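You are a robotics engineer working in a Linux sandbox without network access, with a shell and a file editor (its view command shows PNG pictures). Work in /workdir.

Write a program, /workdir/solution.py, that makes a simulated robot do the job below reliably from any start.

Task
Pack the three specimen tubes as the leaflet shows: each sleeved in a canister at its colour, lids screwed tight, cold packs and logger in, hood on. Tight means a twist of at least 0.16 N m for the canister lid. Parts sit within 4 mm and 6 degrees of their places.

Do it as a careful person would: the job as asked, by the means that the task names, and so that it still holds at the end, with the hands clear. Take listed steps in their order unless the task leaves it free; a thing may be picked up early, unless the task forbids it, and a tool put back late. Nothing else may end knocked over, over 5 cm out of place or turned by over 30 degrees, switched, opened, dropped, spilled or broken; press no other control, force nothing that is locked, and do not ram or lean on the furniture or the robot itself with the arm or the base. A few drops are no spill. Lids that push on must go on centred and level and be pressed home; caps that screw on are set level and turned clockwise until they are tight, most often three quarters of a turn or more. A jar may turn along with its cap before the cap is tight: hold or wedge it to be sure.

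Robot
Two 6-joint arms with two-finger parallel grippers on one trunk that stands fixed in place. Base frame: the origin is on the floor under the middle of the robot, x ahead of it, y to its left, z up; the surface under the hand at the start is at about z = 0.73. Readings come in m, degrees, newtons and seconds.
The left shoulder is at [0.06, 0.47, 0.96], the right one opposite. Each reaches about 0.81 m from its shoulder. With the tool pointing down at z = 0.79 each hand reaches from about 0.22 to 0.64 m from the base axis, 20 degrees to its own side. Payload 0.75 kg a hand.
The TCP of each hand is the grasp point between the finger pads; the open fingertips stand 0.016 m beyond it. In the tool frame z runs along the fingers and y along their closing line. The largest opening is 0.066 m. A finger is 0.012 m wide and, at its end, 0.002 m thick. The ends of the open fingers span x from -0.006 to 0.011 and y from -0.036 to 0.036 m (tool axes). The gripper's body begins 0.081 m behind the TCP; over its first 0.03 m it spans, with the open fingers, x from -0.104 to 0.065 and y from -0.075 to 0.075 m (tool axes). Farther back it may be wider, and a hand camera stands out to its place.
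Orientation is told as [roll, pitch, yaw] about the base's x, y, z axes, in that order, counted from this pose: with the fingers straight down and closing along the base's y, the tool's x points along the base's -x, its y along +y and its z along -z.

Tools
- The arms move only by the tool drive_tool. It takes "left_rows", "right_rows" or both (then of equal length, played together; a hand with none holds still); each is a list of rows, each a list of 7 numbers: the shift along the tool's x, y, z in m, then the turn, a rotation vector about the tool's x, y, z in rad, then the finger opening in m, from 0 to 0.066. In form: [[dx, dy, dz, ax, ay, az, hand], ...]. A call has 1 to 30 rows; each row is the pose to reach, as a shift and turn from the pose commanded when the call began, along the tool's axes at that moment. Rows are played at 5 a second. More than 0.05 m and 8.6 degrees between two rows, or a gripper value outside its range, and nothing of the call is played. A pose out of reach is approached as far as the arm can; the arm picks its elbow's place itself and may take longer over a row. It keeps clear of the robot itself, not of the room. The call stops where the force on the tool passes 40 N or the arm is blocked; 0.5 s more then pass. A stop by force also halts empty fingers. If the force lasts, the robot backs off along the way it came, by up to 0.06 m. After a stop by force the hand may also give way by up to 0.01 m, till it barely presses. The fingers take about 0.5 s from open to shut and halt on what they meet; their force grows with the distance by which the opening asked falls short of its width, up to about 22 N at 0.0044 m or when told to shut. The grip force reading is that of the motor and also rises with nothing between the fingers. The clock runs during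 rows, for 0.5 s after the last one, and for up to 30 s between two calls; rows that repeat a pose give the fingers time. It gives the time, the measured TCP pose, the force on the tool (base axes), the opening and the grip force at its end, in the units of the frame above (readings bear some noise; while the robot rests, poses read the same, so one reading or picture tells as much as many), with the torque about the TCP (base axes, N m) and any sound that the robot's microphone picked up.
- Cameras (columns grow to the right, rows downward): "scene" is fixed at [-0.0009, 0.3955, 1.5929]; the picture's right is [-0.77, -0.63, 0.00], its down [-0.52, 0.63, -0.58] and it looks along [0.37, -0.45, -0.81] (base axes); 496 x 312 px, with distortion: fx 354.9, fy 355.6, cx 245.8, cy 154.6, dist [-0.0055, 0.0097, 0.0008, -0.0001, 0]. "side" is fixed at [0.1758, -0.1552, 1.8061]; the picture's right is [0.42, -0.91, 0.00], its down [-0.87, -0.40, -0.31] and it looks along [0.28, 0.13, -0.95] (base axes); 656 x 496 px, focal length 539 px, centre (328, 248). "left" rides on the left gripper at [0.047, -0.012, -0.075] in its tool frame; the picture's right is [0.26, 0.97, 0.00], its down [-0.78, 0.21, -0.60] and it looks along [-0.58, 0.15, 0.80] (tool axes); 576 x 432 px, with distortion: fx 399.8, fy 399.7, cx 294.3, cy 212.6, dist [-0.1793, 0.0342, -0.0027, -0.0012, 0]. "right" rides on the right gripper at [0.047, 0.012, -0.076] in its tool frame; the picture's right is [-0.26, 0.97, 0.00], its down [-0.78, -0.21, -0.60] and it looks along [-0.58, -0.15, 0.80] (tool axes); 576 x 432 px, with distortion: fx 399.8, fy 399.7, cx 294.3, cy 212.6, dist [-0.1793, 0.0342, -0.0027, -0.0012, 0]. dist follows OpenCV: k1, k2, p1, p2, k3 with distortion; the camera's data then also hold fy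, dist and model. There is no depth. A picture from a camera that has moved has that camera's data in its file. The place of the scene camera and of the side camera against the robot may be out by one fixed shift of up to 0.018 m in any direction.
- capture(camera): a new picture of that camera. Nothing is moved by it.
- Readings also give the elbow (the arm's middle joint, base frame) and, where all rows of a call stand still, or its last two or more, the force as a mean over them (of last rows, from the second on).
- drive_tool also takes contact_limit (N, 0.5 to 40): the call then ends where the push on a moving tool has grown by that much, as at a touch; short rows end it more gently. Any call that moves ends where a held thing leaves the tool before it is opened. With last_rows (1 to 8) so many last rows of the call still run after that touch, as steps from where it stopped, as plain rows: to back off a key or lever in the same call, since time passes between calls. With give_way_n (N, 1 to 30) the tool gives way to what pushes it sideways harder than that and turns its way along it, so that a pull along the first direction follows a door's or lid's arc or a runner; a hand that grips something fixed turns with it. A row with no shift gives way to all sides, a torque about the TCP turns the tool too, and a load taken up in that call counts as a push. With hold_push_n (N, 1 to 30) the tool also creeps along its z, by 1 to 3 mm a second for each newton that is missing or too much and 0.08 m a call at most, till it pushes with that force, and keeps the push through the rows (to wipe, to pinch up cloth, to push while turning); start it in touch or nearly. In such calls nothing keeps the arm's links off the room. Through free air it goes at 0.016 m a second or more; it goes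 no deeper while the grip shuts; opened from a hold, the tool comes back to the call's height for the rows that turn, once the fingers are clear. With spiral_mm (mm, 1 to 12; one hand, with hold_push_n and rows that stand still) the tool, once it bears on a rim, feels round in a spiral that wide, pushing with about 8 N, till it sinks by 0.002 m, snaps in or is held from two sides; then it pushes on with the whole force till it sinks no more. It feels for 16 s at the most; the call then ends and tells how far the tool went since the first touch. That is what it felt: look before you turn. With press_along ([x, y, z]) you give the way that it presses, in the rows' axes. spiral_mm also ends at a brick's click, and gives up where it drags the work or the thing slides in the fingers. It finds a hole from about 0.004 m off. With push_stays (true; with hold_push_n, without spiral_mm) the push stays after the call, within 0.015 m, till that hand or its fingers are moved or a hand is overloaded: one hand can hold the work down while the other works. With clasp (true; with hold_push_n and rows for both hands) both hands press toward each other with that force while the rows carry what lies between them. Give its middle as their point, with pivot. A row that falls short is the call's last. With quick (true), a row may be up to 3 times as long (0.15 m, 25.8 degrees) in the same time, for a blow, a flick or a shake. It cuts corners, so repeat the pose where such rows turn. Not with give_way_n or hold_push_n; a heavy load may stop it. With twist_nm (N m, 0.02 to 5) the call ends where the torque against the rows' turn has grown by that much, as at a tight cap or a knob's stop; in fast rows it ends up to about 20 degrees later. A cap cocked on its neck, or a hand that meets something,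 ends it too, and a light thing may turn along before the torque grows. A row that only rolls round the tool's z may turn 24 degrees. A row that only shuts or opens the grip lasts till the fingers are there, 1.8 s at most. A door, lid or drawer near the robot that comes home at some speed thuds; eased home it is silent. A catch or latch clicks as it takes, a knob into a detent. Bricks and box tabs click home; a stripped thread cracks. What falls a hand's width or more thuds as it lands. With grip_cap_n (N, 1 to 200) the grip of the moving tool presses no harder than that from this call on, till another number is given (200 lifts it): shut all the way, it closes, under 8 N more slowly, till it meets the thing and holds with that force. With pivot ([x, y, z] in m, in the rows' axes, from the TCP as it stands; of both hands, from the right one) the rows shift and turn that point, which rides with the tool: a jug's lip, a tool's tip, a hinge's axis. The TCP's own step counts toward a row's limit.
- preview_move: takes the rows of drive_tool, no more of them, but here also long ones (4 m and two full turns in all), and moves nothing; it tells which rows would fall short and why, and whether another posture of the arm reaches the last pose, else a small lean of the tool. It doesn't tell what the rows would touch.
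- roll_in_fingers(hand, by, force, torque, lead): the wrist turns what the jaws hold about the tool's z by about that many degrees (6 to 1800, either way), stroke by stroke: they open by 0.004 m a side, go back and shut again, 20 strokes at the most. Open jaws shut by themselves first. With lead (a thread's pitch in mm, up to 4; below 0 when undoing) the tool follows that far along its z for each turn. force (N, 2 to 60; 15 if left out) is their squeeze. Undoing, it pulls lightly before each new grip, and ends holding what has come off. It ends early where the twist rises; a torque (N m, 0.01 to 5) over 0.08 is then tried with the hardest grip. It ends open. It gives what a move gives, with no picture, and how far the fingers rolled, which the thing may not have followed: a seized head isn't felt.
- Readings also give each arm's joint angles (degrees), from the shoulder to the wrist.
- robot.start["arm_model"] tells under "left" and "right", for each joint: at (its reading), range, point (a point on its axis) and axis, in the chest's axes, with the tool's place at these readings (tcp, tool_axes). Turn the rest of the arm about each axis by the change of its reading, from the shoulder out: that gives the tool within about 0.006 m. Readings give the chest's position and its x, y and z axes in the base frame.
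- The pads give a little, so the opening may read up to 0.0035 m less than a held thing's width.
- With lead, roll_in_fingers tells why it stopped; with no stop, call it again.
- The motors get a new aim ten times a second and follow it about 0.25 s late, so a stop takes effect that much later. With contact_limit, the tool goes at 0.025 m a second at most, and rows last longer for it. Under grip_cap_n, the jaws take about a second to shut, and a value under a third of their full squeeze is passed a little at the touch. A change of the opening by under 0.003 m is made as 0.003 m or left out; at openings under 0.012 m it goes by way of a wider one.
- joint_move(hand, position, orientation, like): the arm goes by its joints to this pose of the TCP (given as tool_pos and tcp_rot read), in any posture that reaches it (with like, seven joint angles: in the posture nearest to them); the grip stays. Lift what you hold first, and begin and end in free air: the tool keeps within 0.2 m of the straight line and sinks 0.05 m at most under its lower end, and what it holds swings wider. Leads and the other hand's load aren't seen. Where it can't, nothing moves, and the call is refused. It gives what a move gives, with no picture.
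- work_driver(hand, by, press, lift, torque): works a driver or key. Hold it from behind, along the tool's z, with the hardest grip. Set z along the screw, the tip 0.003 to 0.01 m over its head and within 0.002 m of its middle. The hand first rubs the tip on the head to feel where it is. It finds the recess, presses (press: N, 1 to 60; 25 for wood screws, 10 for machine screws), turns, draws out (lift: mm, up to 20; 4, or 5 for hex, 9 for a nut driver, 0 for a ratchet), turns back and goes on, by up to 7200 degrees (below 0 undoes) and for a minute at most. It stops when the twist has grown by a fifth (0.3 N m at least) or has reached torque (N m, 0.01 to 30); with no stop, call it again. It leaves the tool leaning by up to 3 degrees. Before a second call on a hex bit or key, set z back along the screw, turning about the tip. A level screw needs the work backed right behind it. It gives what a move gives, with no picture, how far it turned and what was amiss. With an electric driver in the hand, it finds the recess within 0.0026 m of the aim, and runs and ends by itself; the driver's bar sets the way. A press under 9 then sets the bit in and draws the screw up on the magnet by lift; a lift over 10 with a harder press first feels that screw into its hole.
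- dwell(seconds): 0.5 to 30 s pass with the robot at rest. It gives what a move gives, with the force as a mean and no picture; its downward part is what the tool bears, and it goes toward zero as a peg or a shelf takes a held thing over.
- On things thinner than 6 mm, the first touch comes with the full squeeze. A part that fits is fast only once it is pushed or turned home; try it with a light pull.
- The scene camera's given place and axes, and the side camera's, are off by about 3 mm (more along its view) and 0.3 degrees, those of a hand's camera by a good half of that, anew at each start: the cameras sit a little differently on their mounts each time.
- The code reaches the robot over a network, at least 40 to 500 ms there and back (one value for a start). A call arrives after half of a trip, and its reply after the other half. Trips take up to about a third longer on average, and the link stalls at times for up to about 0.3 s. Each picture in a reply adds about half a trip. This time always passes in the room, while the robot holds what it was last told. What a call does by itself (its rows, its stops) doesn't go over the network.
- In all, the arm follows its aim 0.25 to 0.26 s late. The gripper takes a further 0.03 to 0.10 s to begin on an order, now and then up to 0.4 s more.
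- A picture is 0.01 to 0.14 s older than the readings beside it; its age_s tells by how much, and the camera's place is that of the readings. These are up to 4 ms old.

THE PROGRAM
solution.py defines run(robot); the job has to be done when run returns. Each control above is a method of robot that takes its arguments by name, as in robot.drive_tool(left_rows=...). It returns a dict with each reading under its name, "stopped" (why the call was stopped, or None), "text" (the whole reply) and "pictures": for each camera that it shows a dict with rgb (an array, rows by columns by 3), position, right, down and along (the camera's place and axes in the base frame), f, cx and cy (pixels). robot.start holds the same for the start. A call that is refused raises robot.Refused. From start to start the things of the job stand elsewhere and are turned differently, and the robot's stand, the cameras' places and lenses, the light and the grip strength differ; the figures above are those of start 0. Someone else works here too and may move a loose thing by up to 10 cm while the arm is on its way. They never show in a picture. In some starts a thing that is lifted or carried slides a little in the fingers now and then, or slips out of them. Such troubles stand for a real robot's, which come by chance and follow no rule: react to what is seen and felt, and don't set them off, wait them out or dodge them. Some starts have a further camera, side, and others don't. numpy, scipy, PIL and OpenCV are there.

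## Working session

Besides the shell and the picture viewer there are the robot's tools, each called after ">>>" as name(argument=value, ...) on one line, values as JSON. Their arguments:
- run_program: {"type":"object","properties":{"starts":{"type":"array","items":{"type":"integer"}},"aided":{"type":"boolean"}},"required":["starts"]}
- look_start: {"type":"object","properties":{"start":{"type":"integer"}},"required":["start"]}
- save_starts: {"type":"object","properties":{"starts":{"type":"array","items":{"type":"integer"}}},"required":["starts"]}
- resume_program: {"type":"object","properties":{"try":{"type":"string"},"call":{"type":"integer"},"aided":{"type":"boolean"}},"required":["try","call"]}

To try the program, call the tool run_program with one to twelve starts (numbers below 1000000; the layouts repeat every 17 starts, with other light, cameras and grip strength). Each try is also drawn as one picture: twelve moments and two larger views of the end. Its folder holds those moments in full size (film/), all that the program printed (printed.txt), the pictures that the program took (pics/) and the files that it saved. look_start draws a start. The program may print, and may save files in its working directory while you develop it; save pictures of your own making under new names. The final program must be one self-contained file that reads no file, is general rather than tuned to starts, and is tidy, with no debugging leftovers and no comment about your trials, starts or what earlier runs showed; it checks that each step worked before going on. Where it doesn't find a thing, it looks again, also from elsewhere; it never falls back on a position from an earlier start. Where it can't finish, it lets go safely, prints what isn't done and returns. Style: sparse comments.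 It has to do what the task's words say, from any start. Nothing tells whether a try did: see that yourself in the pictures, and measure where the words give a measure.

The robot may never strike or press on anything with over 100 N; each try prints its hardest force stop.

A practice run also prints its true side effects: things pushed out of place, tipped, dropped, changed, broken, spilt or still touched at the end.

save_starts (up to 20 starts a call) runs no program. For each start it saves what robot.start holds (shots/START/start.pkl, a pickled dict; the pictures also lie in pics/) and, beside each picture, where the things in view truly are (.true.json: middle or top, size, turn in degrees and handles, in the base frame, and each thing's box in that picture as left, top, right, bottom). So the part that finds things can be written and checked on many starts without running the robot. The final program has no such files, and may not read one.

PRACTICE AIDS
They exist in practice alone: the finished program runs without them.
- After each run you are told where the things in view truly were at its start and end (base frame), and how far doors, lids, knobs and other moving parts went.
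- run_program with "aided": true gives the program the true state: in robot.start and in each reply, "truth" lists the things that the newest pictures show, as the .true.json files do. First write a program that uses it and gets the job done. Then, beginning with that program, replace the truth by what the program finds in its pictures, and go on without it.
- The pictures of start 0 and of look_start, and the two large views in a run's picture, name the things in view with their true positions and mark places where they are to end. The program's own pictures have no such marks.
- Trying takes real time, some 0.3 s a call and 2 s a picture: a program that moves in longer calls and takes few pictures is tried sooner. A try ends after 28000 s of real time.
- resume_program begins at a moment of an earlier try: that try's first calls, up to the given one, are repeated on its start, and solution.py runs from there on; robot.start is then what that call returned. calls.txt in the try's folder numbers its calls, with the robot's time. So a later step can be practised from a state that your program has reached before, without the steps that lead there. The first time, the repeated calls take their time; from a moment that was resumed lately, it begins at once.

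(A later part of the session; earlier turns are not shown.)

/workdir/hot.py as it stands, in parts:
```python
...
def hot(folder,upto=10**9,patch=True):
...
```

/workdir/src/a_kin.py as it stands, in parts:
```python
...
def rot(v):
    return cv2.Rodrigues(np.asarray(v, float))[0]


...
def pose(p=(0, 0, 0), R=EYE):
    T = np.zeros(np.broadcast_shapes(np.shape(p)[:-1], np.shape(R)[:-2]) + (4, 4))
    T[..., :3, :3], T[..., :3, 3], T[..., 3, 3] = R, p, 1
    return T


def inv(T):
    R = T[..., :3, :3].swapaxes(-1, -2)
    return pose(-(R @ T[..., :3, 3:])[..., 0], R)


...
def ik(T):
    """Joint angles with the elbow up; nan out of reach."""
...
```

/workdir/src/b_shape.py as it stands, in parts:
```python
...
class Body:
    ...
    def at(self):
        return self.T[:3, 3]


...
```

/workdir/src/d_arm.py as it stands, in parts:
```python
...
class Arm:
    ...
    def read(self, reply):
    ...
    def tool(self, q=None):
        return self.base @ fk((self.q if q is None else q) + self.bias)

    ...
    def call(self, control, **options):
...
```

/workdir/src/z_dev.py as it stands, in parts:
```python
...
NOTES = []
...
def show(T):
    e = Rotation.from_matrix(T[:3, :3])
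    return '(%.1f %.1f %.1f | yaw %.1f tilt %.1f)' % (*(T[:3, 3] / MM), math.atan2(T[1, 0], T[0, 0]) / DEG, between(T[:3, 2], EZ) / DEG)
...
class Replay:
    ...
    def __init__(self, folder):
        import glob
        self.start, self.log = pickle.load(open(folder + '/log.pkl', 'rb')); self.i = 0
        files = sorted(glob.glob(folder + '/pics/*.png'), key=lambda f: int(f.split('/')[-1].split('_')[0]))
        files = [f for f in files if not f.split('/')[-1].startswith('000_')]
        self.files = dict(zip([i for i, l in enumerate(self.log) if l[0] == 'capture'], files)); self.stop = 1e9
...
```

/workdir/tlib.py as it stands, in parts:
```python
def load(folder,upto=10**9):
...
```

```bash
cd /workdir && awk '/STEP lids/{f=1} f' runs/013_start19/notes.txt | head -70 | cut -c1-220
```

```text
STEP lids screwed tight
plan lid 0.0  goal
move left 26 [-11.31 -29.33  23.81   0.    95.52 -11.31]
#271 drive_tool 
servo left [ 0.21 -0.21  0.31 -0.13 -0.03  0.15] [ 1. -1.  1. -1.  1. -1.] [-1.2  0.5 -0.8 -0.1  0.1  0. ]
move right 13 [ 61.98  47.79 -30.92   1.05  73.17   2.58]
#272 drive_tool 
servo right [ 0.08 -0.22  0.47 -0.14 -0.42  0.21] [ 1.  1. -1. -1. -1.  1.] [-0.4 -0.2 -0.3  0.1 -0.2 -0.1]
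#273 capture right
pick lid right 0.76 133 [ 0.2  0.3 -1.  -0.5  0.6  0.3] (-191.1 137.2 32.0 | yaw 0.9 tilt 0.8) tilt 0
#274 drive_tool 
servo right [ 0.01  0.03 -0.09  0.06  0.01 -0.11] [-1.  1. -1.  1. -1. -1.] [-0.1  0.5  0.2  0.1  0.   0.1]
at grip [-0.1  0.5  0.2  0.1  0.   0.1] [-2.  -3.3  0.7]
#275 drive_tool 
grasp lid 50.2
#276 drive_tool 
#277 capture right
measure lid 1 0.64 240 [ 0.  -1.3  0.8 -0.4  0.7 -0. ] (-191.5 137.3 52.2 | yaw 0.8 tilt 1.4)
plan lid 0.0 held goal
move right 22 [ 31.18  37.1  -23.88   1.11  76.01 -12.76]
#278 drive_tool 
servo right [-0.   -0.07  0.05 -0.02 -0.05 -0.08] [ 0.  1.  1. -0. -1.  0.] [ 0.1 -0.1  0.4  0.  -0.1  0.1]
move left 36 [-40.5   50.81 -49.05 -23.1   54.07 112.27]
#279 drive_tool 
#280 drive_tool 
servo left [ 0.04  0.04 -0.43 -0.12  0.23 -0.11] [-1.  1. -1. -1. -1.  1.] [ 0.4 -0.4  2.3 -0.2  0.   0. ]
put lid right 2 (-0.1 -76.9 106.8 | yaw -15.0 tilt 0.0) rise 0 tilt 1
#281 capture right
#282 capture left
  inside (-0.8 -77.4 56.1 | yaw 0.5 tilt 0.3)
measure lid 2 0.56 280 [-0.8 -0.1 -0.   1.  -1.9 -0. ] (-0.8 -76.4 163.8 | yaw -15.0 tilt 2.4)
#283 drive_tool 
servo right [ 0.1   0.05  0.15  0.15 -0.24 -0.1 ] [-1.  1. -0.  1. -1. -1.] [-0.7  1.2 -1.2  0.1  0.   0.1]
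settle right [ 0.7 -1.2  1.2]
#284 drive_tool 
servo right [ 0.06 -0.12 -0.35 -0.03  0.29  0.02] [-1. -1. -1. -1.  1.  1.] [ 0.6  1.   2.9  0.1 -0.2  0.1]
settle right [-0.7 -1.  -2.9]
#285 drive_tool 
servo right [-0.08  0.26 -0.18  0.04  0.   -0.27] [-1.  1.  1.  1. -1. -1.] [ 0.7 -0.3 -1.5 -0.   0.1  0.2]
settle right [-0.6  0.4  1.5]
#286 drive_tool 
  down to 0 miss [-1.25  0.07 -1.06] [ 1.2 -0.1 -1.1] None
#287 drive_tool 
#288 drive_tool 
#289 capture right
#290 capture left
left lid 0.65 210 [ 1.5 -0.2  0.5 -1.2  0.8 -0.1]
move left 36 [-11.31 -29.33  23.81   0.    95.52 -11.31]
#291 drive_tool 
#292 drive_tool 
servo left [ 0.23  0.29 -0.07  0.07  0.05  0.17] [ 1. -1.  1.  1.  1. -1.] [ 0.8  0.9 -0.7  0.1  0.3  0.1]
move right 18 [ 31.09  37.78 -23.18   1.26  75.39 -75.82]
#293 drive_tool 
servo right [-0.08  0.17 -0.15  0.09 -0.01 -0.04] [ 0.  1.  1.  0. -1. -0.] [ 0.7 -0.1 -0.8  0.1  0.1 -0.1]
#294 capture right
#295 drive_tool 
servo right [-0.09 -0.29  0.24  0.01 -0.09 -0.08] [ 1.  1.  1. -1. -1.  1.] [ 0.1 -0.9  1.5  0.1 -0.1 -0. ]
settle right [-0.1  0.9 -1.5]
#296 drive_tool 
servo right [-0.1   0.07 -0.04 -0.04 -0.05 -0.02] [ 1.  1. -1. -0.  1.  1.] [ 0.8 -0.8 -0.4 -0.  -0.  -0.1]
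settle right [-0.8  0.8  0.4]
#297 drive_tool 
servo right [-0.09  0.02  0.05  0.08 -0.01  0.06] [ 1. -1.  1.  1.  1.  1.] [ 0.  -0.6 -0.4  0.   0.1 -0.2]
settle right [-0.   0.6  0.4]
#298 drive_tool 
#299 drive_tool 
#300 drive_tool 
#301 drive_tool 
#302 drive_tool 
stroke right tilt 0 149 49.4 [ 2.2 -2.8 -1.7] [-0.35  0.33  0.06] 
```

```bash
cd /workdir && sed -n 775,1030p runs/013_start19/notes.txt | grep -v '^seed\|flip\|^homes' | cut -c1-200 | sed 's/  */ /g' | head -150
```

```text
move right 31 [ 31. 38.13 -22.46 1.25 74.31 -75.89]
#335 drive_tool 
#336 drive_tool 
servo right [-0.02 0.04 -0.06 -0.03 0.33 0.02] [ 0. 1. 1. 0. -1. -0.] [-0.6 -0.7 -0.1 -0.2 0.2 -0. ]
#337 capture right
#338 drive_tool 
servo right [-0.15 0.23 0.26 -0.01 -0.33 -0.12] [ 1. 1. 1. -1. -1. 1.] [ 0.1 -1.5 -3.3 -0.1 0.1 -0. ]
settle right [-0.1 1.5 3.3]
#339 drive_tool 
servo right [-0.13 -0.14 0.14 0.01 0.01 -0.06] [ 1. -1. -1. 0. 1. 1.] [ 0.2 -1.2 0.6 0. 0. -0.1]
settle right [-0.2 1.2 -0.6]
#340 drive_tool 
servo right [-0.13 -0.01 0.07 0.01 -0.07 -0.06] [ 1. 1. -1. -0. -0. 1.] [ 0.5 -1. -0.2 0. -0. -0.1]
settle right [-0.5 1. 0.2]
#341 drive_tool 
#342 drive_tool stopped in row 3 (right hand): the torque grew by the amount asked; the commanded pose is now the measured one
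stroke right tilt 0 3 49.4 [-0.2 -0.5 0.1] [ 0.03 -0.2 0. ] stopped in row 3 (right hand): the torque grew by the amount
#343 drive_tool 
#344 drive_tool 
#345 capture right
lid (-0.3 -77.2 100.2 | yaw -14.9 tilt 1.2)
plan lid 1.1 goal
#346 joint_move 
move right 29 [ 70.37 58.02 -41.67 -4.29 35.34 -21.2 ]
#347 drive_tool 
#348 drive_tool 
servo right [-0.02 0.41 -0.37 0.21 0.02 -0.2 ] [-1. 1. 1. -1. -1. 1.] [-0. 0.6 -2.4 -0. 0.1 0.1]
#349 capture right
pick lid right 0.8 83 [-0. 1.8 0.4 -0.4 -0.5 -1.8] (-204.0 309.8 31.2 | yaw -1.4 tilt 18.6) tilt 39
#350 drive_tool 
SETBACK the right hand is off its course
#351 drive_tool 
plan lid 1.5 goal
#352 joint_move 
move right 12 [ 66.11 49.08 -22.23 23.36 26.06 -59.84]
#353 drive_tool 
servo right [ 0. 0.01 -0.12 -0.22 -0.21 0.16] [-1. -1. 1. 1. -1. -1.] [ 0.9 0.8 1. 0.2 -0.2 -0.1]
#354 capture right
pick lid right 0.09 133 [ 1.3 5.6 1.2 -0.6 0.6 -3.9] (-202.7 315.4 32.3 | yaw -5.1 tilt 18.0) tilt 40
lose lid (-204.0 309.8 31.2 | yaw -1.4 tilt 18.6)
SETBACK the lid is no longer where it was
move right 35 [ 11.31 -29.33 23.81 0. 95.52 11.31]
#355 drive_tool 
#356 drive_tool 
servo right [-0.21 -0.25 0.18 -0.03 -0.13 0.19] [-1. -1. 1. -1. 1. 1.] [-0.5 -1. -0.1 0. -0.2 -0.4]
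move left 13 [-39.07 7.94 21.71 -14.42 73.31 4.98]
#357 drive_tool 
servo left [ 0.01 -0.13 0.13 -0.2 -0.12 0.21] [-1. 1. -1. -1. -1. 1.] [-0.5 -0.4 0.3 -0.3 -0. -0.1]
#358 capture left
move left 9 [-56.22 30.63 -10.41 -1.99 98.48 -32.97]
#359 drive_tool 
servo left [ 0.52 0. 0.11 -0.08 0.23 0.26] [-1. 1. -1. 1. 1. -1.] [2. 2.8 0.1 0.2 0.4 0.3]
#360 capture left
below lid []
search ['lid'] [-0.28 0.19 -0.08 0.43]
move left 10 [-38.48 12.27 -6.82 -25.13 98.16 -38.96]
#361 drive_tool 
servo left [ 0.1 0.11 0.28 -0.25 -0.35 -0.13] [ 1. -1. 1. -1. -1. -1.] [ 0.3 -0.5 -1.8 -0.1 0.2 0.4]
#362 capture left
move left 7 [-23.1 0.28 8.94 -19.66 101.44 -21.9 ]
#363 drive_tool 
servo left [ 0.03 -0.07 -0.28 0.08 0.17 -0.1 ] [ 1. -1. 1. 1. 1. 1.] [ 0.6 0.2 1.5 0. -0.2 0. ]
#364 capture left
found lid (-227.7 287.4 25.0 | yaw -1.5 tilt 0.0) 0.39
plan lid 0.5 goal
move right 32 [ 66.93 51.31 -31.88 14.6 45.07 -27.9 ]
#365 drive_tool 
#366 drive_tool 
servo right [ 0.08 0.03 0.05 0.04 -0.13 0.36] [ 1. 1. -1. 1. -1. -1.] [-0.9 0.4 -0.4 0.1 0.2 -0.3]
#367 capture right
pick lid right 0.19 134 [ 0.5 -0.7 -0.1 0.1 -0.2 -0.5] (-227.2 286.6 24.9 | yaw -2.0 tilt 0.3) tilt 28
lose lid (-227.7 287.4 25.0 | yaw -1.5 tilt 0.0)
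SETBACK the lid is no longer where it was
move right 37 [ 11.31 -29.33 23.81 0. 95.52 11.31]
#368 drive_tool 
#369 drive_tool 
servo right [-0.01 -0.05 0.02 -0.1 -0.09 -0.16] [-1. -1. 1. -1. 1. 1.] [ 0.2 -0.3 0.1 -0.1 -0.1 0.1]
move left 11 [-44.2 8.91 21.45 -14.52 72.59 5.08]
#370 drive_tool 
servo left [ 0.04 -0. 0.25 -0.05 -0.3 0.11] [-1. 1. 1. 1. -1. 1.] [-0.2 0.4 -1.1 -0.1 -0. 0. ]
#371 capture left
move left 11 [-57.45 32.92 -13.39 -7.55 98.09 -43.65]
#372 drive_tool 
servo left [ 0.27 -0.53 0.56 -0.05 -0.01 0.17] [-1. 1. -1. 1. 1. -1.] [ 0.4 2.6 1.9 -0.1 0.1 0.1]
#373 capture left
below lid []
search ['lid'] [-0.28 0.17 -0.11 0.41]
move left 8 [-40.75 15.93 -12.09 -25.4 99.32 -40.25]
#374 drive_tool 
servo left [-0.04 -0.08 0.08 -0.03 0.12 0.01] [ 1. -1. 1. -1. 1. 1.] [-0.9 0.3 0.3 0. 0.1 -0.1]
#375 capture left
move left 7 [-26.17 4.11 4.19 -20.06 101.98 -23.1 ]
#376 drive_tool 
servo left [ 0.08 0.06 -0.17 -0.02 0.13 -0.14] [ 1. -1. 1. 1. 1. 1.] [0.6 0.2 0.6 0. 0. 0.2]
#377 capture left
found lid (-228.2 286.7 25.0 | yaw 0.0 tilt 0.0) 0.39
plan lid 1.3 goal
move left 8 [-11.31 -29.33 23.81 0. 95.52 -11.31]
#378 drive_tool 
servo left [ 0.04 0.34 -0.37 0.1 0.1 0.18] [ 1. -1. 1. 1. -1. 1.] [ 1.5 0.2 0.7 0.1 0.1 -0.1]
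move right 32 [ 66.55 49.95 -31.53 15.45 46.49 -29.93]
#379 drive_tool 
#380 drive_tool 
servo right [-0.08 -0.48 0.47 0.25 -0.25 -0.26] [ 1. 1. -1. 1. -1. -1.] [ 0.3 -0.5 2.8 0.3 -0. 0. ]
#381 capture right
pick lid right 0.18 116 [ 0.8 -3.5 -0.4 0.2 -0. -0.3] (-227.5 283.2 24.6 | yaw -0.3 tilt 0.2) tilt 28
lose lid (-228.2 286.7 25.0 | yaw 0.0 tilt 0.0)
SETBACK the lid is no longer where it was
move right 34 [ 11.31 -29.33 23.81 0. 95.52 11.31]
#382 drive_tool 
#383 drive_tool 
servo right [ 0.26 0.17 -0.03 0.01 0. 0.32] [-1. -1. 1. -1. 1. 1.] [ 0.2 1. -0.5 -0. 0.1 -0.1]
move left 14 [-44.33 8.94 21.42 -14.51 72.58 5.06]
#384 drive_tool 
servo left [ 0.1 -0.06 -0.06 -0.17 -0.18 0.1 ] [-1. 1. -1. -1. -1. 1.] [ 0.9 -0.8 0.5 -0.3 -0.1 0.1]
#385 capture left
move left 11 [-57.56 32.95 -13.44 -7.54 98.1 -43.67]
#386 drive_tool 
servo left [ 0.1 0.12 -0.11 -0.02 0.12 0.06] [-1. 1. -1. 1. 1. -1.] [ 0.6 0.3 -0.3 0.1 0.1 0. ]
#387 capture left
below lid []
search ['lid'] [-0.28 0.17 -0.11 0.41]
move left 8 [-40.83 15.99 -12.18 -25.4 99.34 -40.29]
#388 drive_tool 
servo left [-0.2 -0.05 0.34 0.03 -0.29 -0.22] [ 1. -1. 1. -1. 1. 1.] [-1.3 -0.7 -1.4 0.2 0. 0.1]
#389 capture left
move left 7 [-26.72 3.14 5.43 -19.96 101.81 -22.8 ]
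#390 drive_tool 
servo left [ 0.23 0.1 -0.05 0.21 0.16 0.28] [ 1. -1. 1. 1. 1. 1.] [ 0.9 1.7 -0.4 0.1 0. -0.1]
#391 capture left
found lid (-229.0 286.7 26.0 | yaw 3.9 tilt 89.9) 0.46
plan lid 1.8 goal
move left 21 [-65.79 51.87 -24.34 14.76 99.93 16.63]
#392 drive_tool 
servo left [ 0.08 -0.42 0.89 -0.19 -0.78 -0.04] [-1. 1. -1. 1. -1. 1.] [-0.6 1.3 -1. -0.4 0.1 0. ]
#393 capture left
pick lid left 0.34 123 [ 6.2 7.8 0.6 0.4 -0. -4.8] (-222.8 294.4 26.6 | yaw -0.9 tilt 90.3) tilt 41
#394 drive_tool 
servo left [ 0.1 -0.4 0.28 -0.16 -0.25 0.2 ] [ 1. -1. 1. 1. -1. 1.] [ 0.2 -0.1 1.5 -0.4 0.1 -0. ]
at grip [ 0.2 -0.1 1.5 -0.4 0.1 -0. ] [-0.1 1.3 -1. ]
#395 drive_tool 
grasp lid 45.2
#396 drive_tool 
#397 capture left
measure lid 1 0.14 151 [-0.1 -1.6 -0.7 -4.6 0.2 -0.6] (-229.0 293.4 45.3 | yaw -1.5 tilt 85.7)
plan lid 0.9 held goal
move left 35 [-55.81 57.3 -51.52 14.29 34.8 -19.3 ]
#398 drive_tool 
#399 drive_tool 
servo left [ 0. 0.29 -0.11 -0.11 0.08 0.1 ] [-0. 1. 1. 1. -1. -1.] [-0.2 0. -3. 0.2 0.2 -0. ]
```

View /workdir/runs/013_start19/film.png

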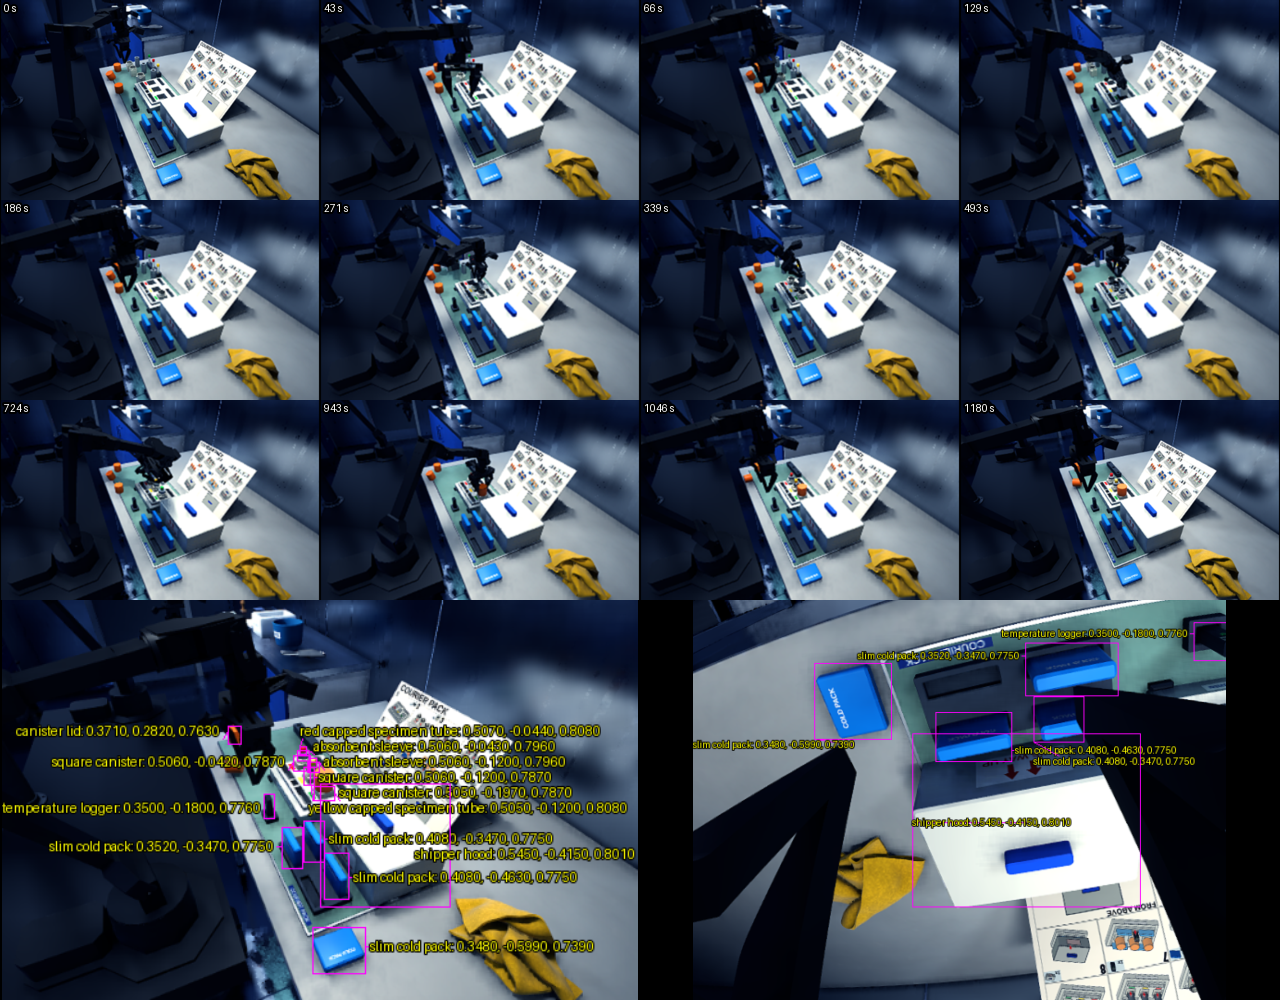

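```bash
cd /workdir && sed -n 945,1030p runs/013_start19/notes.txt | grep -v '^seed\|flip\|^homes' | cut -c1-200 | sed 's/  */ /g' | head -60; python - <<'E'
import pickle,numpy as np
np.set_printoptions(precision=3,suppress=True,linewidth=200)
s,log=pickle.load(open('runs/013_start19/log.pkl','rb'))
for i in (348,350,351,399):
    n,k,r=log[i-1]; print('-----',i,n); 
    for h in('left','right'):
        if h+'_rows' in k: print(np.array(k[h+'_rows'])[[0,-1]],len(k[h+'_rows']))
    print(r['text'][:900])
E
```

```text
 inside (-0.5 0.6 55.7 | yaw 179.9 tilt 0.6)
measure lid 2 0.25 159 [-1.1 1.5 -0.6 3.4 2.4 -0.1] (-1.3 1.6 158.8 | yaw 44.8 tilt 4.3)
#403 drive_tool 
servo left [ 0.07 -0.01 0.01 -0.18 0.12 0.11] [-1. -1. 1. 1. -1. -1.] [ 0.4 0.7 -0.4 0.1 0.1 0.1]
#404 capture left
#405 capture right
 inside (-0.7 0.8 55.7 | yaw 179.9 tilt 0.6)
measure lid 2 0.25 179 [-1.6 2.9 5.8 6.7 5.2 -0.3] (-1.8 3.8 168.4 | yaw 44.7 tilt 8.6)
#406 drive_tool 
servo left [ 0.01 -0.03 0.16 -0.85 -0. 0.96] [-1. -1. 1. 1. -1. -1.] [-0.6 0.4 -1.4 0.2 0.1 -0.2]
#407 capture left
#408 capture right
 inside (-0.7 0.9 55.7 | yaw 179.9 tilt 0.6)
measure lid 2 0.26 180 [-0.8 0.7 0.8 -1.3 -3.2 -0.2] (-2.2 1.4 162.3 | yaw 44.7 tilt 3.3)
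#409 drive_tool 
settle left [ -2.4 5.9 -21.2]
SETBACK the left hand is off its course
#410 drive_tool 
#411 drive_tool 
plan lid 2.5 held goal
#412 joint_move 
move left 7 [-59.95 58.07 -46.81 49.03 31.44 -63.96]
#413 drive_tool 
servo left [-0.23 0.1 -0.73 -0.43 0.42 0.54] [-1. 1. -1. 1. 1. -1.] [-1.6 -2.4 3.2 -0.1 -0.1 -0.1]
move right 15 [ 18.11 37.67 -31.16 21.38 85.49 -95.88]
#414 drive_tool 
servo right [ 0.05 0.15 -0.37 -0. 0.48 0.09] [ 1. 1. -1. -1. 1. -1.] [-0.5 0.3 0.6 -0.1 0.3 0.1]
put lid left 2 (0.1 0.1 106.8 | yaw 60.0 tilt 0.0) rise 0 tilt 59
#415 capture left
#416 capture right
 inside (0.4 0.1 55.6 | yaw 179.8 tilt 0.7)
measure lid 2 0.21 199 [-0.6 0.3 1.3 -0.2 -3.8 -0.1] (-2.7 -1.4 167.5 | yaw 59.8 tilt 4.0)
#417 drive_tool 
settle left [ -1.9 6.6 -21.9]
SETBACK the left hand is off its course
#418 drive_tool 
#419 drive_tool 
plan lid 2.2 held goal
#420 joint_move 
move left 2 [-59.23 59.93 -52.08 39.2 34.71 -55.71]
#421 drive_tool 
servo left [-0.1 0.2 -0.25 -0.05 -0.07 0.2 ] [ 1. -1. 1. 1. -1. -1.] [-0.9 -1.4 -0.5 0. -0.1 -0.3]
move right 7 [ 19.29 30.67 -19.89 20.25 70.99 -117.68]
#422 drive_tool 
servo right [ 0.08 -0.14 0.24 0.12 0.06 -0.25] [ 1. -1. 1. -1. -1. -1.] [-1.5 0.6 0.1 0.1 0.1 0.3]
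put lid left 2 (0.1 0.1 106.8 | yaw 60.0 tilt 0.0) rise 0 tilt 55
#423 capture left
#424 capture right
 inside (0.7 0.1 55.6 | yaw 179.8 tilt 0.7)
measure lid 2 0.24 203 [ 1. -0.7 1.7 0.6 0.4 -0.1] (0.5 -2.2 164.6 | yaw 59.6 tilt 0.6)
#425 drive_tool 
settle left [ -2.2 4.9 -23.9]
SETBACK the left hand is off its course
#426 drive_tool 
#427 drive_tool 
plan lid 2.4 held goal
#428 joint_move 
move left 2 [-59.31 59.24 -50.02 41.37 33.23 -58.29]
#429 drive_tool 
servo left [-0.19 0.04 -0.47 0.24 0.1 -0.23] [ 1. 1. 1. 1. -1. -1.] [-0.9 -2.1 3.3 -0.3 -0.3 -0. ]
----- 348 drive_tool
[[-0.011 -0.004 -0.01   0.007 -0.021  0.     0.066]
 [-0.011 -0.004 -0.01   0.007 -0.021  0.     0.066]] 1
clock: 960.0
left_tool_pos: [0.2607, 0.4307, 1.08]
left_tcp_rot: [-0.1, -0.1, 0.1]
left_wrist_force: [0.4, 0.5, 1.0]
left_moment: [-0.01, 0.01, 0.0]
left_width: 0.0657
left_grip_force: 0.0
left_joint angles: [11.0, -29.2, 0.0, 113.7, 0.0, 95.5, 11.1]
left_elbow: [-0.033, 0.488, 1.251]
right_tool_pos: [0.3027, 0.1851, 0.8247]
right_tcp_rot: [-20.2, -33.4, 100.4]
right_wrist_force: [2.8, 9.1, -1.7]
right_moment: [-0.11, 0.01, 0.01]
right_width: 0.0654
right_grip_force: 0.0
right_joint angles: [70.4, 58.5, 0.0, 47.9, -4.1, 35.3, -21.4]
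right_elbow: [0.1559, -0.2, 1.0661]
right joints allow a turn about the tool's z of: [190.0, -150.0]
chest position: [-0.0001, 0.0002, 0.96]
chest axes: [[1.0, 0.0, 0.0], [0.0, 1.0, 0.0], [0.0, 0.0, 1.0]]
----- 350 drive_tool
[[ 0.009  0.007  0.011 -0.006  0.011 -0.001  0.066]
 [ 0.035  0.018  0.051  0.024  0.017  0.018  0.066]] 12
clock: 963.5
left_tool_pos: [0.2607, 0.4307, 1.08]
left_tcp_rot: [-0.1, -0.1, 0.1]
left_wrist_force: [0.2, -0.7, 0.2]
left_moment: [0.0, 0.01, 0.01]
left_width: 0.0657
left_grip_force: 0.0
left_joint angles: [11.0, -29.2, 0.0, 113.7, 0.0, 95.5, 11.1]
left_elbow: [-0.033, 0.488, 1.251]
right_tool_pos: [0.2848, 0.1932, 0.7653]
right_tcp_rot: [-20.3, -32.9, 99.7]
right_wrist_force: [-6.1, -8.0, 0.0]
right_moment: [0.07, 0.0, 0.04]
right_width: 0.0661
right_grip_force: 1.6
right_joint angles: [72.5, 65.6, 0.0, 45.4, -8.5, 31.6, -15.4]
right_elbow: [0.1491, -0.186, 1.0301]
right joints allow a turn about the tool's z of: [190.0, -70.0]
chest position: [-0.0002, 0.0002, 0.96]
chest axes: [[1.0, 0.0, 0.0001], [0.0, 1.0, 0.0], [-0.0001, 0.0, 1.0]]
----- 351 drive_tool
[[-0.008 -0.004 -0.009  0.002 -0.009  0.001  0.066]
 [-0.028 -0.014 -0.039 -0.001 -0.001 -0.001  0.066]] 9
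clock: 966.0
left_tool_pos: [0.2607, 0.4307, 1.08]
left_tcp_rot: [-0.1, -0.1, 0.1]
left_wrist_force: [-0.1, 0.7, 0.6]
left_moment: [-0.01, -0.01, 0.0]
left_width: 0.0657
left_grip_force: 0.0
left_joint angles: [11.0, -29.2, 0.0, 113.7, 0.1, 95.5, 11.1]
left_elbow: [-0.033, 0.488, 1.251]
right_tool_pos: [0.3022, 0.1867, 0.81]
right_tcp_rot: [-20.9, -32.8, 98.9]
right_wrist_force: [2.7, 8.7, -1.2]
right_moment: [-0.1, 0.09, 0.0]
right_width: 0.0654
right_grip_force: 0.1
right_joint angles: [71.0, 60.6, 0.0, 46.5, -7.9, 35.1, -16.7]
right_elbow: [0.1539, -0.1951, 1.055]
right joints allow a turn about the tool's z of: [190.0, -160.0]
chest position: [-0.0001, 0.0002, 0.96]
chest axes: [[1.0, 0.0, 0.0], [0.0, 1.0, 0.0], [0.0, 0.0, 1.0]]
----- 399 drive_tool
[[-0.011 -0.001 -0.012 -0.    -0.024  0.005  0.   ]
 [ 0.032 -0.001  0.024  0.004 -0.008  0.01   0.   ]] 7
clock: 1084.1
left_tool_pos: [0.4963, -0.1224, 0.9118]
left_tcp_rot: [-1.0, -50.5, -44.1]
left_wrist_force: [6.1, -10.3, -0.1]
left_moment: [0.12, 0.08, 0.03]
left_width: 0.0437
left_grip_force: 26.0
left_joint angles: [55.8, 57.7, 0.0, 38.3, -14.2, 34.8, 19.2]
left_elbow: [0.22, 0.234, 1.0703]
right_tool_pos: [0.2595, -0.4293, 1.0794]
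right_tcp_rot: [0.1, 0.1, -0.1]
right_wrist_force: [0.1, 0.4, 0.2]
right_moment: [-0.03, 0.01, -0.03]
right_width: 0.0654
right_grip_force: 0.0
right_joint angles: [11.5, -29.3, 0.0, 113.9, 0.1, 95.5, 11.6]
right_elbow: [-0.033, -0.4891, 1.2511]
left joints allow a turn about the tool's z of: [190.0, -150.0]
chest position: [-0.0001, 0.0002, 0.96]
chest axes: [[1.0, 0.0, 0.0], [0.0, 1.0, 0.0], [0.0, 0.0, 1.0]]
```

```bash
cd /workdir && cat rp.py fz.py fe.py hot.py tr.py | head -120; ls runs/013_start19/pics | head -3; ls runs/013_start19/pics | wc -l
```

```text
# replays a run with its own solution.py, keeping every best_fit (part, pics, poses) for offline work:  rp.py folder
import sys,types
folder=sys.argv[1]; M=types.ModuleType('M'); sys.modules['M']=M; exec(open(folder+'/solution.py').read(),M.__dict__); import copy,pickle,cv2,numpy as np
r=M.Replay(folder); OUT=[]; old=M.Sight.best_fit
def hook(self,part,pics,starts,doubt,enough=.04):
    m=old(self,part,pics,starts,doubt,enough)
    OUT.append(dict(i=r.i,kind=part.kind.name,held=bool(part.holder),T=part.T,starts=starts,doubt=doubt,m=m,parts=[(p.kind.name,p.T,p.placed) for p in self.parts if p is not part],
       pics=[dict(rgb=p.rgb,f=p.f,c=p.c,dist=p.dist,T=p.T,h=p.h,w=p.w,mask=None,sure=p.sure,screens=[([(s.__dict__) for s in b.shape.solids],b.T) for b in p.screens]) for p in pics]))
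    return m
M.Sight.best_fit=hook
R=M.Rec(r)
try: M.main(R) if hasattr(M,"main") else M.run_final(R)
except BaseException as e: print('ended',repr(e))
pickle.dump(OUT,open(folder+'/fits.pkl','wb')); print(len(OUT))
import build,dev,sys; exec(build.source()); exec(open('tlib.py').read())
C=pickle.load(open(sys.argv[1]+'/fits.pkl','rb'))
if len(sys.argv)==2: print([(k,c['kind'][:3],len(c['pics']),round(c['m'],2)) for k,c in enumerate(C)]); sys.exit()
ims=[]
for k in map(int,sys.argv[2:]):
    S,part,pics=fitcase(C[k]); ims+=[zoom(S,part,p,'%d m%.2f col%.2f'%(k,C[k]['m'],S.colour_match(part,[p]))) for p in pics]
sheet(ims)
import build,dev,sys; exec(build.source()); exec(open('tlib.py').read())
f=sys.argv[1]; C=pickle.load(open(f+'/fits.pkl','rb')); r=Replay(f); o=dev.off(int(f.split('start')[1])%17)+[.455,-.07,.73]
for k,c in enumerate(C):
    t=true_of(r,c['i'],c['kind'],c['T'][:3,3],o)
    if k==0: print(t)
    if t: print(k,c['kind'][:3],c['held'],[int(p['sure']) for p in c['pics']],(c['T'][:3,3]-t['centre']+o)/MM,'tilt %.1f true %.1f'%(between(c['T'][:3,2],EZ)/DEG,t['tilt']),(np.array(t['centre'])-o)/MM)
# hot(folder, upto): replays a run with its own solution.py up to a call, then swaps in the current functions and methods
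import sys,types,ast,gc,build
def hot(folder,upto=10**9,patch=True):
    M=types.ModuleType('M'); sys.modules['M']=M; exec(open(folder+'/solution.py').read(),M.__dict__)
    r=M.Replay(folder); r.stop=upto; jobs=[]; old=M.Scout.__init__
    def init(s,*a): jobs.append(s); old(s,*a)
    M.Scout.__init__=init
    try: (M.main if hasattr(M,'main') else M.run_final)(M.Rec(r))
    except BaseException as e: print('ended',r.i,repr(e))
    if patch: swap(M)
    return M,jobs[0],r
def swap(M):
    def run(node,ns): exec(compile(ast.Module([node],[]),'new','exec'),M.__dict__,ns)
    for n in ast.parse(build.source()).body:
        if isinstance(n,ast.FunctionDef): run(n,M.__dict__)
        elif isinstance(n,ast.ClassDef) and hasattr(M,n.name):
            for f in n.body:
                if isinstance(f,ast.FunctionDef): ns={}; run(f,ns); setattr(getattr(M,n.name),f.name,ns[f.name])
        elif isinstance(n,ast.ClassDef) or (isinstance(n,ast.Assign) and not all(hasattr(M,x.id) for t in n.targets for x in ast.walk(t) if isinstance(x,ast.Name))): run(n,M.__dict__)
# tr.py folder word [from to]: changes of the true poses over a run
import pickle,sys,numpy as np,dev
st,log=pickle.load(open(sys.argv[1]+'/log.pkl','rb')); o=dev.off(int(sys.argv[1].split('start')[1])%17)+[.455,-.07,.73]; last=None
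a,b=map(int,sys.argv[3:5]) if len(sys.argv)>3 else (0,9999)
seen=[]
for i,l in enumerate(log):
    if isinstance(l[2],str) or not a<=i+1<=b: continue
    cur=[(tuple(np.round((t['centre']-o)*1000).astype(int).tolist()),t['yaw'],t['tilt']) for t in l[2].get('truth',[]) if sys.argv[2] in t['name']]
    new=[c for c in cur if not any(np.abs(np.subtract(c[0],s[0])).max()<2 and abs(c[2]-s[2])<3 for s in seen)]
    if new: print(i+1,l[0][:7],new); seen+=new
000_left.json
000_left.png
000_right.json
266
```

```bash
cd /workdir && cat tlib.py && cat > pv.py <<'E'
# pv.py folder call...: pictures of capture calls, tiled
import sys,glob,pickle,cv2,numpy as np
f='runs/'+sys.argv[1]; st,log=pickle.load(open(f+'/log.pkl','rb'))
files=sorted(glob.glob(f+'/pics/*.png'),key=lambda x:int(x.split('/')[-1].split('_')[0])); files=[x for x in files if not x.split('/')[-1].startswith('000_')]
F=dict(zip([i+1 for i,l in enumerate(log) if l[0]=='capture'],files)); ims=[]
for k in map(int,sys.argv[2:]):
    im=cv2.imread(F[k]); im=(255*(im/255.)**.7).astype(np.uint8); cv2.putText(im,str(k),(5,25),0,.8,(0,255,255),2); ims.append(im)
c=2 if len(ims) in(2,4) else 3 if len(ims)>1 else 1
while len(ims)%c: ims.append(0*ims[0])
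im=np.vstack([np.hstack(ims[i:i+c]) for i in range(0,len(ims),c)])
if c==3: im=cv2.resize(im,None,fx=.8,fy=.8,interpolation=cv2.INTER_AREA)
cv2.imwrite('o.png',im)
E
python pv.py 013_start19 349 354 360 371 393 408; python tr.py runs/013_start19 lid 340 443
```

```text
def load(folder,upto=10**9):
    r=Replay(folder); W,_=find_bench(Picture(r.start['pictures']['scene'])); S=Sight(); A={h:Arm(r,h,W) for h in('left','right')}; A['left'].other=A['right']; A['right'].other=A['left']; P={'left':[],'right':[]}
    for i,(n,k,rep) in enumerate(r.log[:upto]):
        if isinstance(rep,str): continue
        if n!='capture': [a.read(rep) for a in A.values()]
        elif k['camera'] in A:
            a=A[k['camera']]; pic=Picture(r.reply(i)['pictures'][a.name]); a.sharpen(pic.read@inv(a.read_mount),.01); S.place_camera(pic,a); P[a.name].append(pic)
    s=int(folder.split('start')[1])%17; truth=r.start.get('truth') or dev.truth(s)
    return S,A,P,dev.off(s)+[.455,-.07,.73],truth
def err(p,truth,o):
    T=[t for t in truth if p.kind.name.split()[0] in t['name'].split() and (p.kind is LID)==('lid' in t['name'])]
    if not T: return '?'
    t=min(T,key=lambda t:norm(t['centre']-o-p.at)); d=norm(t['centre']-o-p.at)/MM
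    if d>25 and p.kind is LID: return '(m%.2f)'%p.merit
    dy=(math.atan2(p.T[1,0],p.T[0,0])/DEG-t['yaw']+45)%90-45; dt=between(p.T[:3,2],EZ)/DEG-t['tilt']
    return '%.1f'%d+('y%.0f'%dy if abs(dy)>1.5 and not p.kind.round else '')+('t%.0f'%dt if abs(dt)>1.5 else '')+'(m%.2f)'%p.merit
KINDS={k.name:k for k in NEEDED}
def fitcase(c):
    S=Sight(); S.parts=[Part(KINDS[n],T) for n,T,_ in c['parts']]; part=Part(KINDS[c['kind']],c['T']); S.parts.append(part); pics=[]
    for d in c['pics']:
        p=Picture.__new__(Picture); p.__dict__.update(d); scr=[]
        for sol,T in d['screens']:
            ss=[]
            for x in sol: s=Solid.__new__(Solid); s.__dict__.update(x); ss.append(s)
            scr.append(Body(Shape(ss),T))
        p.screens=scr; pics.append(p)
    return S,part,pics
def zoom(S,part,pic,txt='',size=380,dots=True):
    uv=pic.project(apply(part.T,part.shape.corners)); uv=np.clip(uv,0,(pic.w,pic.h)); c=(uv.max(0)+uv.min(0))/2; k=min(3,size*.8/max(np.ptp(uv,axis=0).max(),1))
    A=np.array([[k,0,size/2-c[0]*k],[0,k,size/2-c[1]*k]]); im=cv2.warpAffine(pic.rgb[...,::-1].copy(),A,(size,size),flags=cv2.INTER_CUBIC)
    o=Outline(pic,S.bodies(pic,part),[part],4.0)
    if len(o) and dots:
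        o.search(pic,4); tr=o.pull(np.zeros(len(o)),0.5+o.blur)[1]
        for u,t in zip(o.uv,tr): cv2.circle(im,tuple(np.round(A@np.r_[u,1]).astype(int).tolist()),1,(0,int(255*min(t/.8,1)),int(255*(1-min(t/.8,1)))),-1)
    cv2.putText(im,txt,(3,14),0,.5,(0,255,255)); return im
def sheet(ims,n=4,f='v/a.png'):
    ims=ims+[0*ims[0]]*(-len(ims)%n); cv2.imwrite(f,np.vstack([np.hstack(ims[i:i+n]) for i in range(0,len(ims),n)]))
def true_of(r,i,name,near,o):
    for j in range(i-1,max(i-3,0),-1):
        T=[t for t in r.log[j][2].get('truth',[]) if name.split()[0] in t['name'].split() and (name=='lid')==('lid' in t['name']) and norm(t['centre']-o-near)<.02]
        if T: return T[0]
BAD={'007_start4':126,'007_start10':340}
340 drive_t [((-134, 402, 33), 151.0, 0)]
```

View /workdir/o.png

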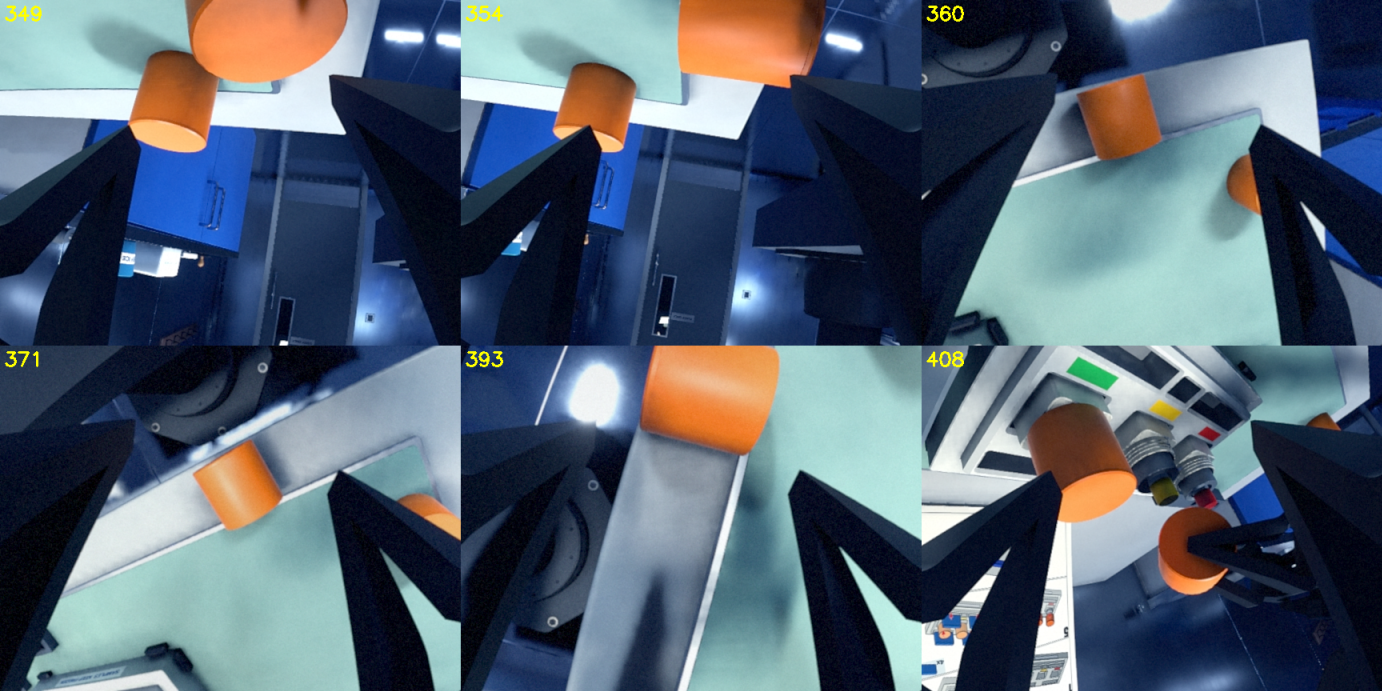

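```bash
cd /workdir && export OMP_NUM_THREADS=1 && cat > h.py <<'E'
from hot import *
M,J,r=hot('runs/013_start19',349,patch=False)
import numpy as np
print('\n'.join(M.NOTES[-4:]))
a=J.right
print(M.show(a.tool()),a.q/M.DEG,a.bias/M.DEG,a.sag/M.DEG,a.friction/M.DEG)
n,k,rep=r.log[349]
rows=np.array(k['right_rows'])
for row in rows:
    C=a.command@M.pose(row[:3],M.rot(row[3:6])); q=M.ik(M.inv(a.shoulder)@C); print(q/M.DEG, M.show(a.tool(q)))
a.read(rep); print('end',a.q/M.DEG,M.show(a.tool()), a.tool()[:3,:3])
lid=[p for p in J.sight.parts if p.kind is M.LID and abs(p.at[1]-.31)<.02][0]; print(M.show(lid.T),lid.T[:3,2])
print(M.inv(a.tool())@lid.T)
E
python h.py
```

```text
ended 349 Done('end')
#348 drive_tool 
servo right [-0.02  0.41 -0.37  0.21  0.02 -0.2 ] [-1.  1.  1. -1. -1.  1.] [-0.   0.6 -2.4 -0.   0.1  0.1]
#349 capture right
pick lid right 0.8 83 [-0.   1.8  0.4 -0.4 -0.5 -1.8] (-204.0 309.8 31.2 | yaw -1.4 tilt 18.6) tilt 39
(-206.6 307.8 97.3 | yaw -77.6 tilt 141.4) [ 70.45  58.26 -41.61  -4.18  35.06 -21.2 ] [ 0.15 -0.5  -0.02 -1.24 -0.02 -0.64] [-0.01  0.03 -0.09  0.01 -0.02 -0.09] [0.12 0.27 0.38 0.16 0.15 0.12]
[ 70.56  57.97 -42.31  -4.46  34.61 -20.82] (-205.9 312.6 107.0 | yaw -77.2 tilt 140.0)
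[ 70.62  58.45 -42.54  -4.79  34.2  -20.42] (-205.8 313.6 103.7 | yaw -77.2 tilt 139.8)
[ 70.68  59.19 -42.64  -5.29  33.62 -19.82] (-205.7 313.9 96.8 | yaw -77.4 tilt 139.8)
[ 70.75  60.11 -42.82  -5.91  32.95 -19.07] (-205.5 314.2 88.3 | yaw -77.6 tilt 139.8)
[ 70.82  61.16 -43.11  -6.6   32.27 -18.24] (-205.3 314.6 79.2 | yaw -77.8 tilt 139.8)
[ 70.89  62.26 -43.5   -7.31  31.65 -17.39] (-205.1 314.9 70.0 | yaw -78.0 tilt 139.9)
[ 70.96  63.31 -43.93  -7.96  31.13 -16.59] (-205.0 315.2 61.5 | yaw -78.2 tilt 139.9)
[ 71.01  64.2  -44.36  -8.51  30.74 -15.93] (-204.8 315.5 54.6 | yaw -78.4 tilt 139.9)
[ 71.05  64.82 -44.68  -8.89  30.49 -15.48] (-204.7 315.7 49.9 | yaw -78.5 tilt 139.9)
[ 71.06  65.05 -44.8   -9.02  30.4  -15.32] (-204.7 315.7 48.1 | yaw -78.6 tilt 139.9)
[ 71.06  65.05 -44.8   -9.02  30.4  -15.32] (-204.7 315.7 48.1 | yaw -78.6 tilt 139.9)
[ 70.95  64.   -44.43  -8.86  30.55 -15.44] (-203.1 316.4 58.0 | yaw -78.5 tilt 139.4)
end [ 72.54  65.5  -44.59  -8.46  31.6  -15.39] (-224.0 316.4 38.5 | yaw -78.2 tilt 141.8) [[ 0.17 -0.95  0.26]
 [-0.83  0.    0.56]
 [-0.53 -0.31 -0.79]]
(-204.0 309.8 31.2 | yaw -1.4 tilt 18.6) [-0.32  0.02  0.95]
[[ 0.01 -0.82 -0.58  0.01]
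 [-1.   -0.02  0.01 -0.02]
 [-0.02  0.58 -0.82  0.01]
 [ 0.    0.    0.    1.  ]]
```

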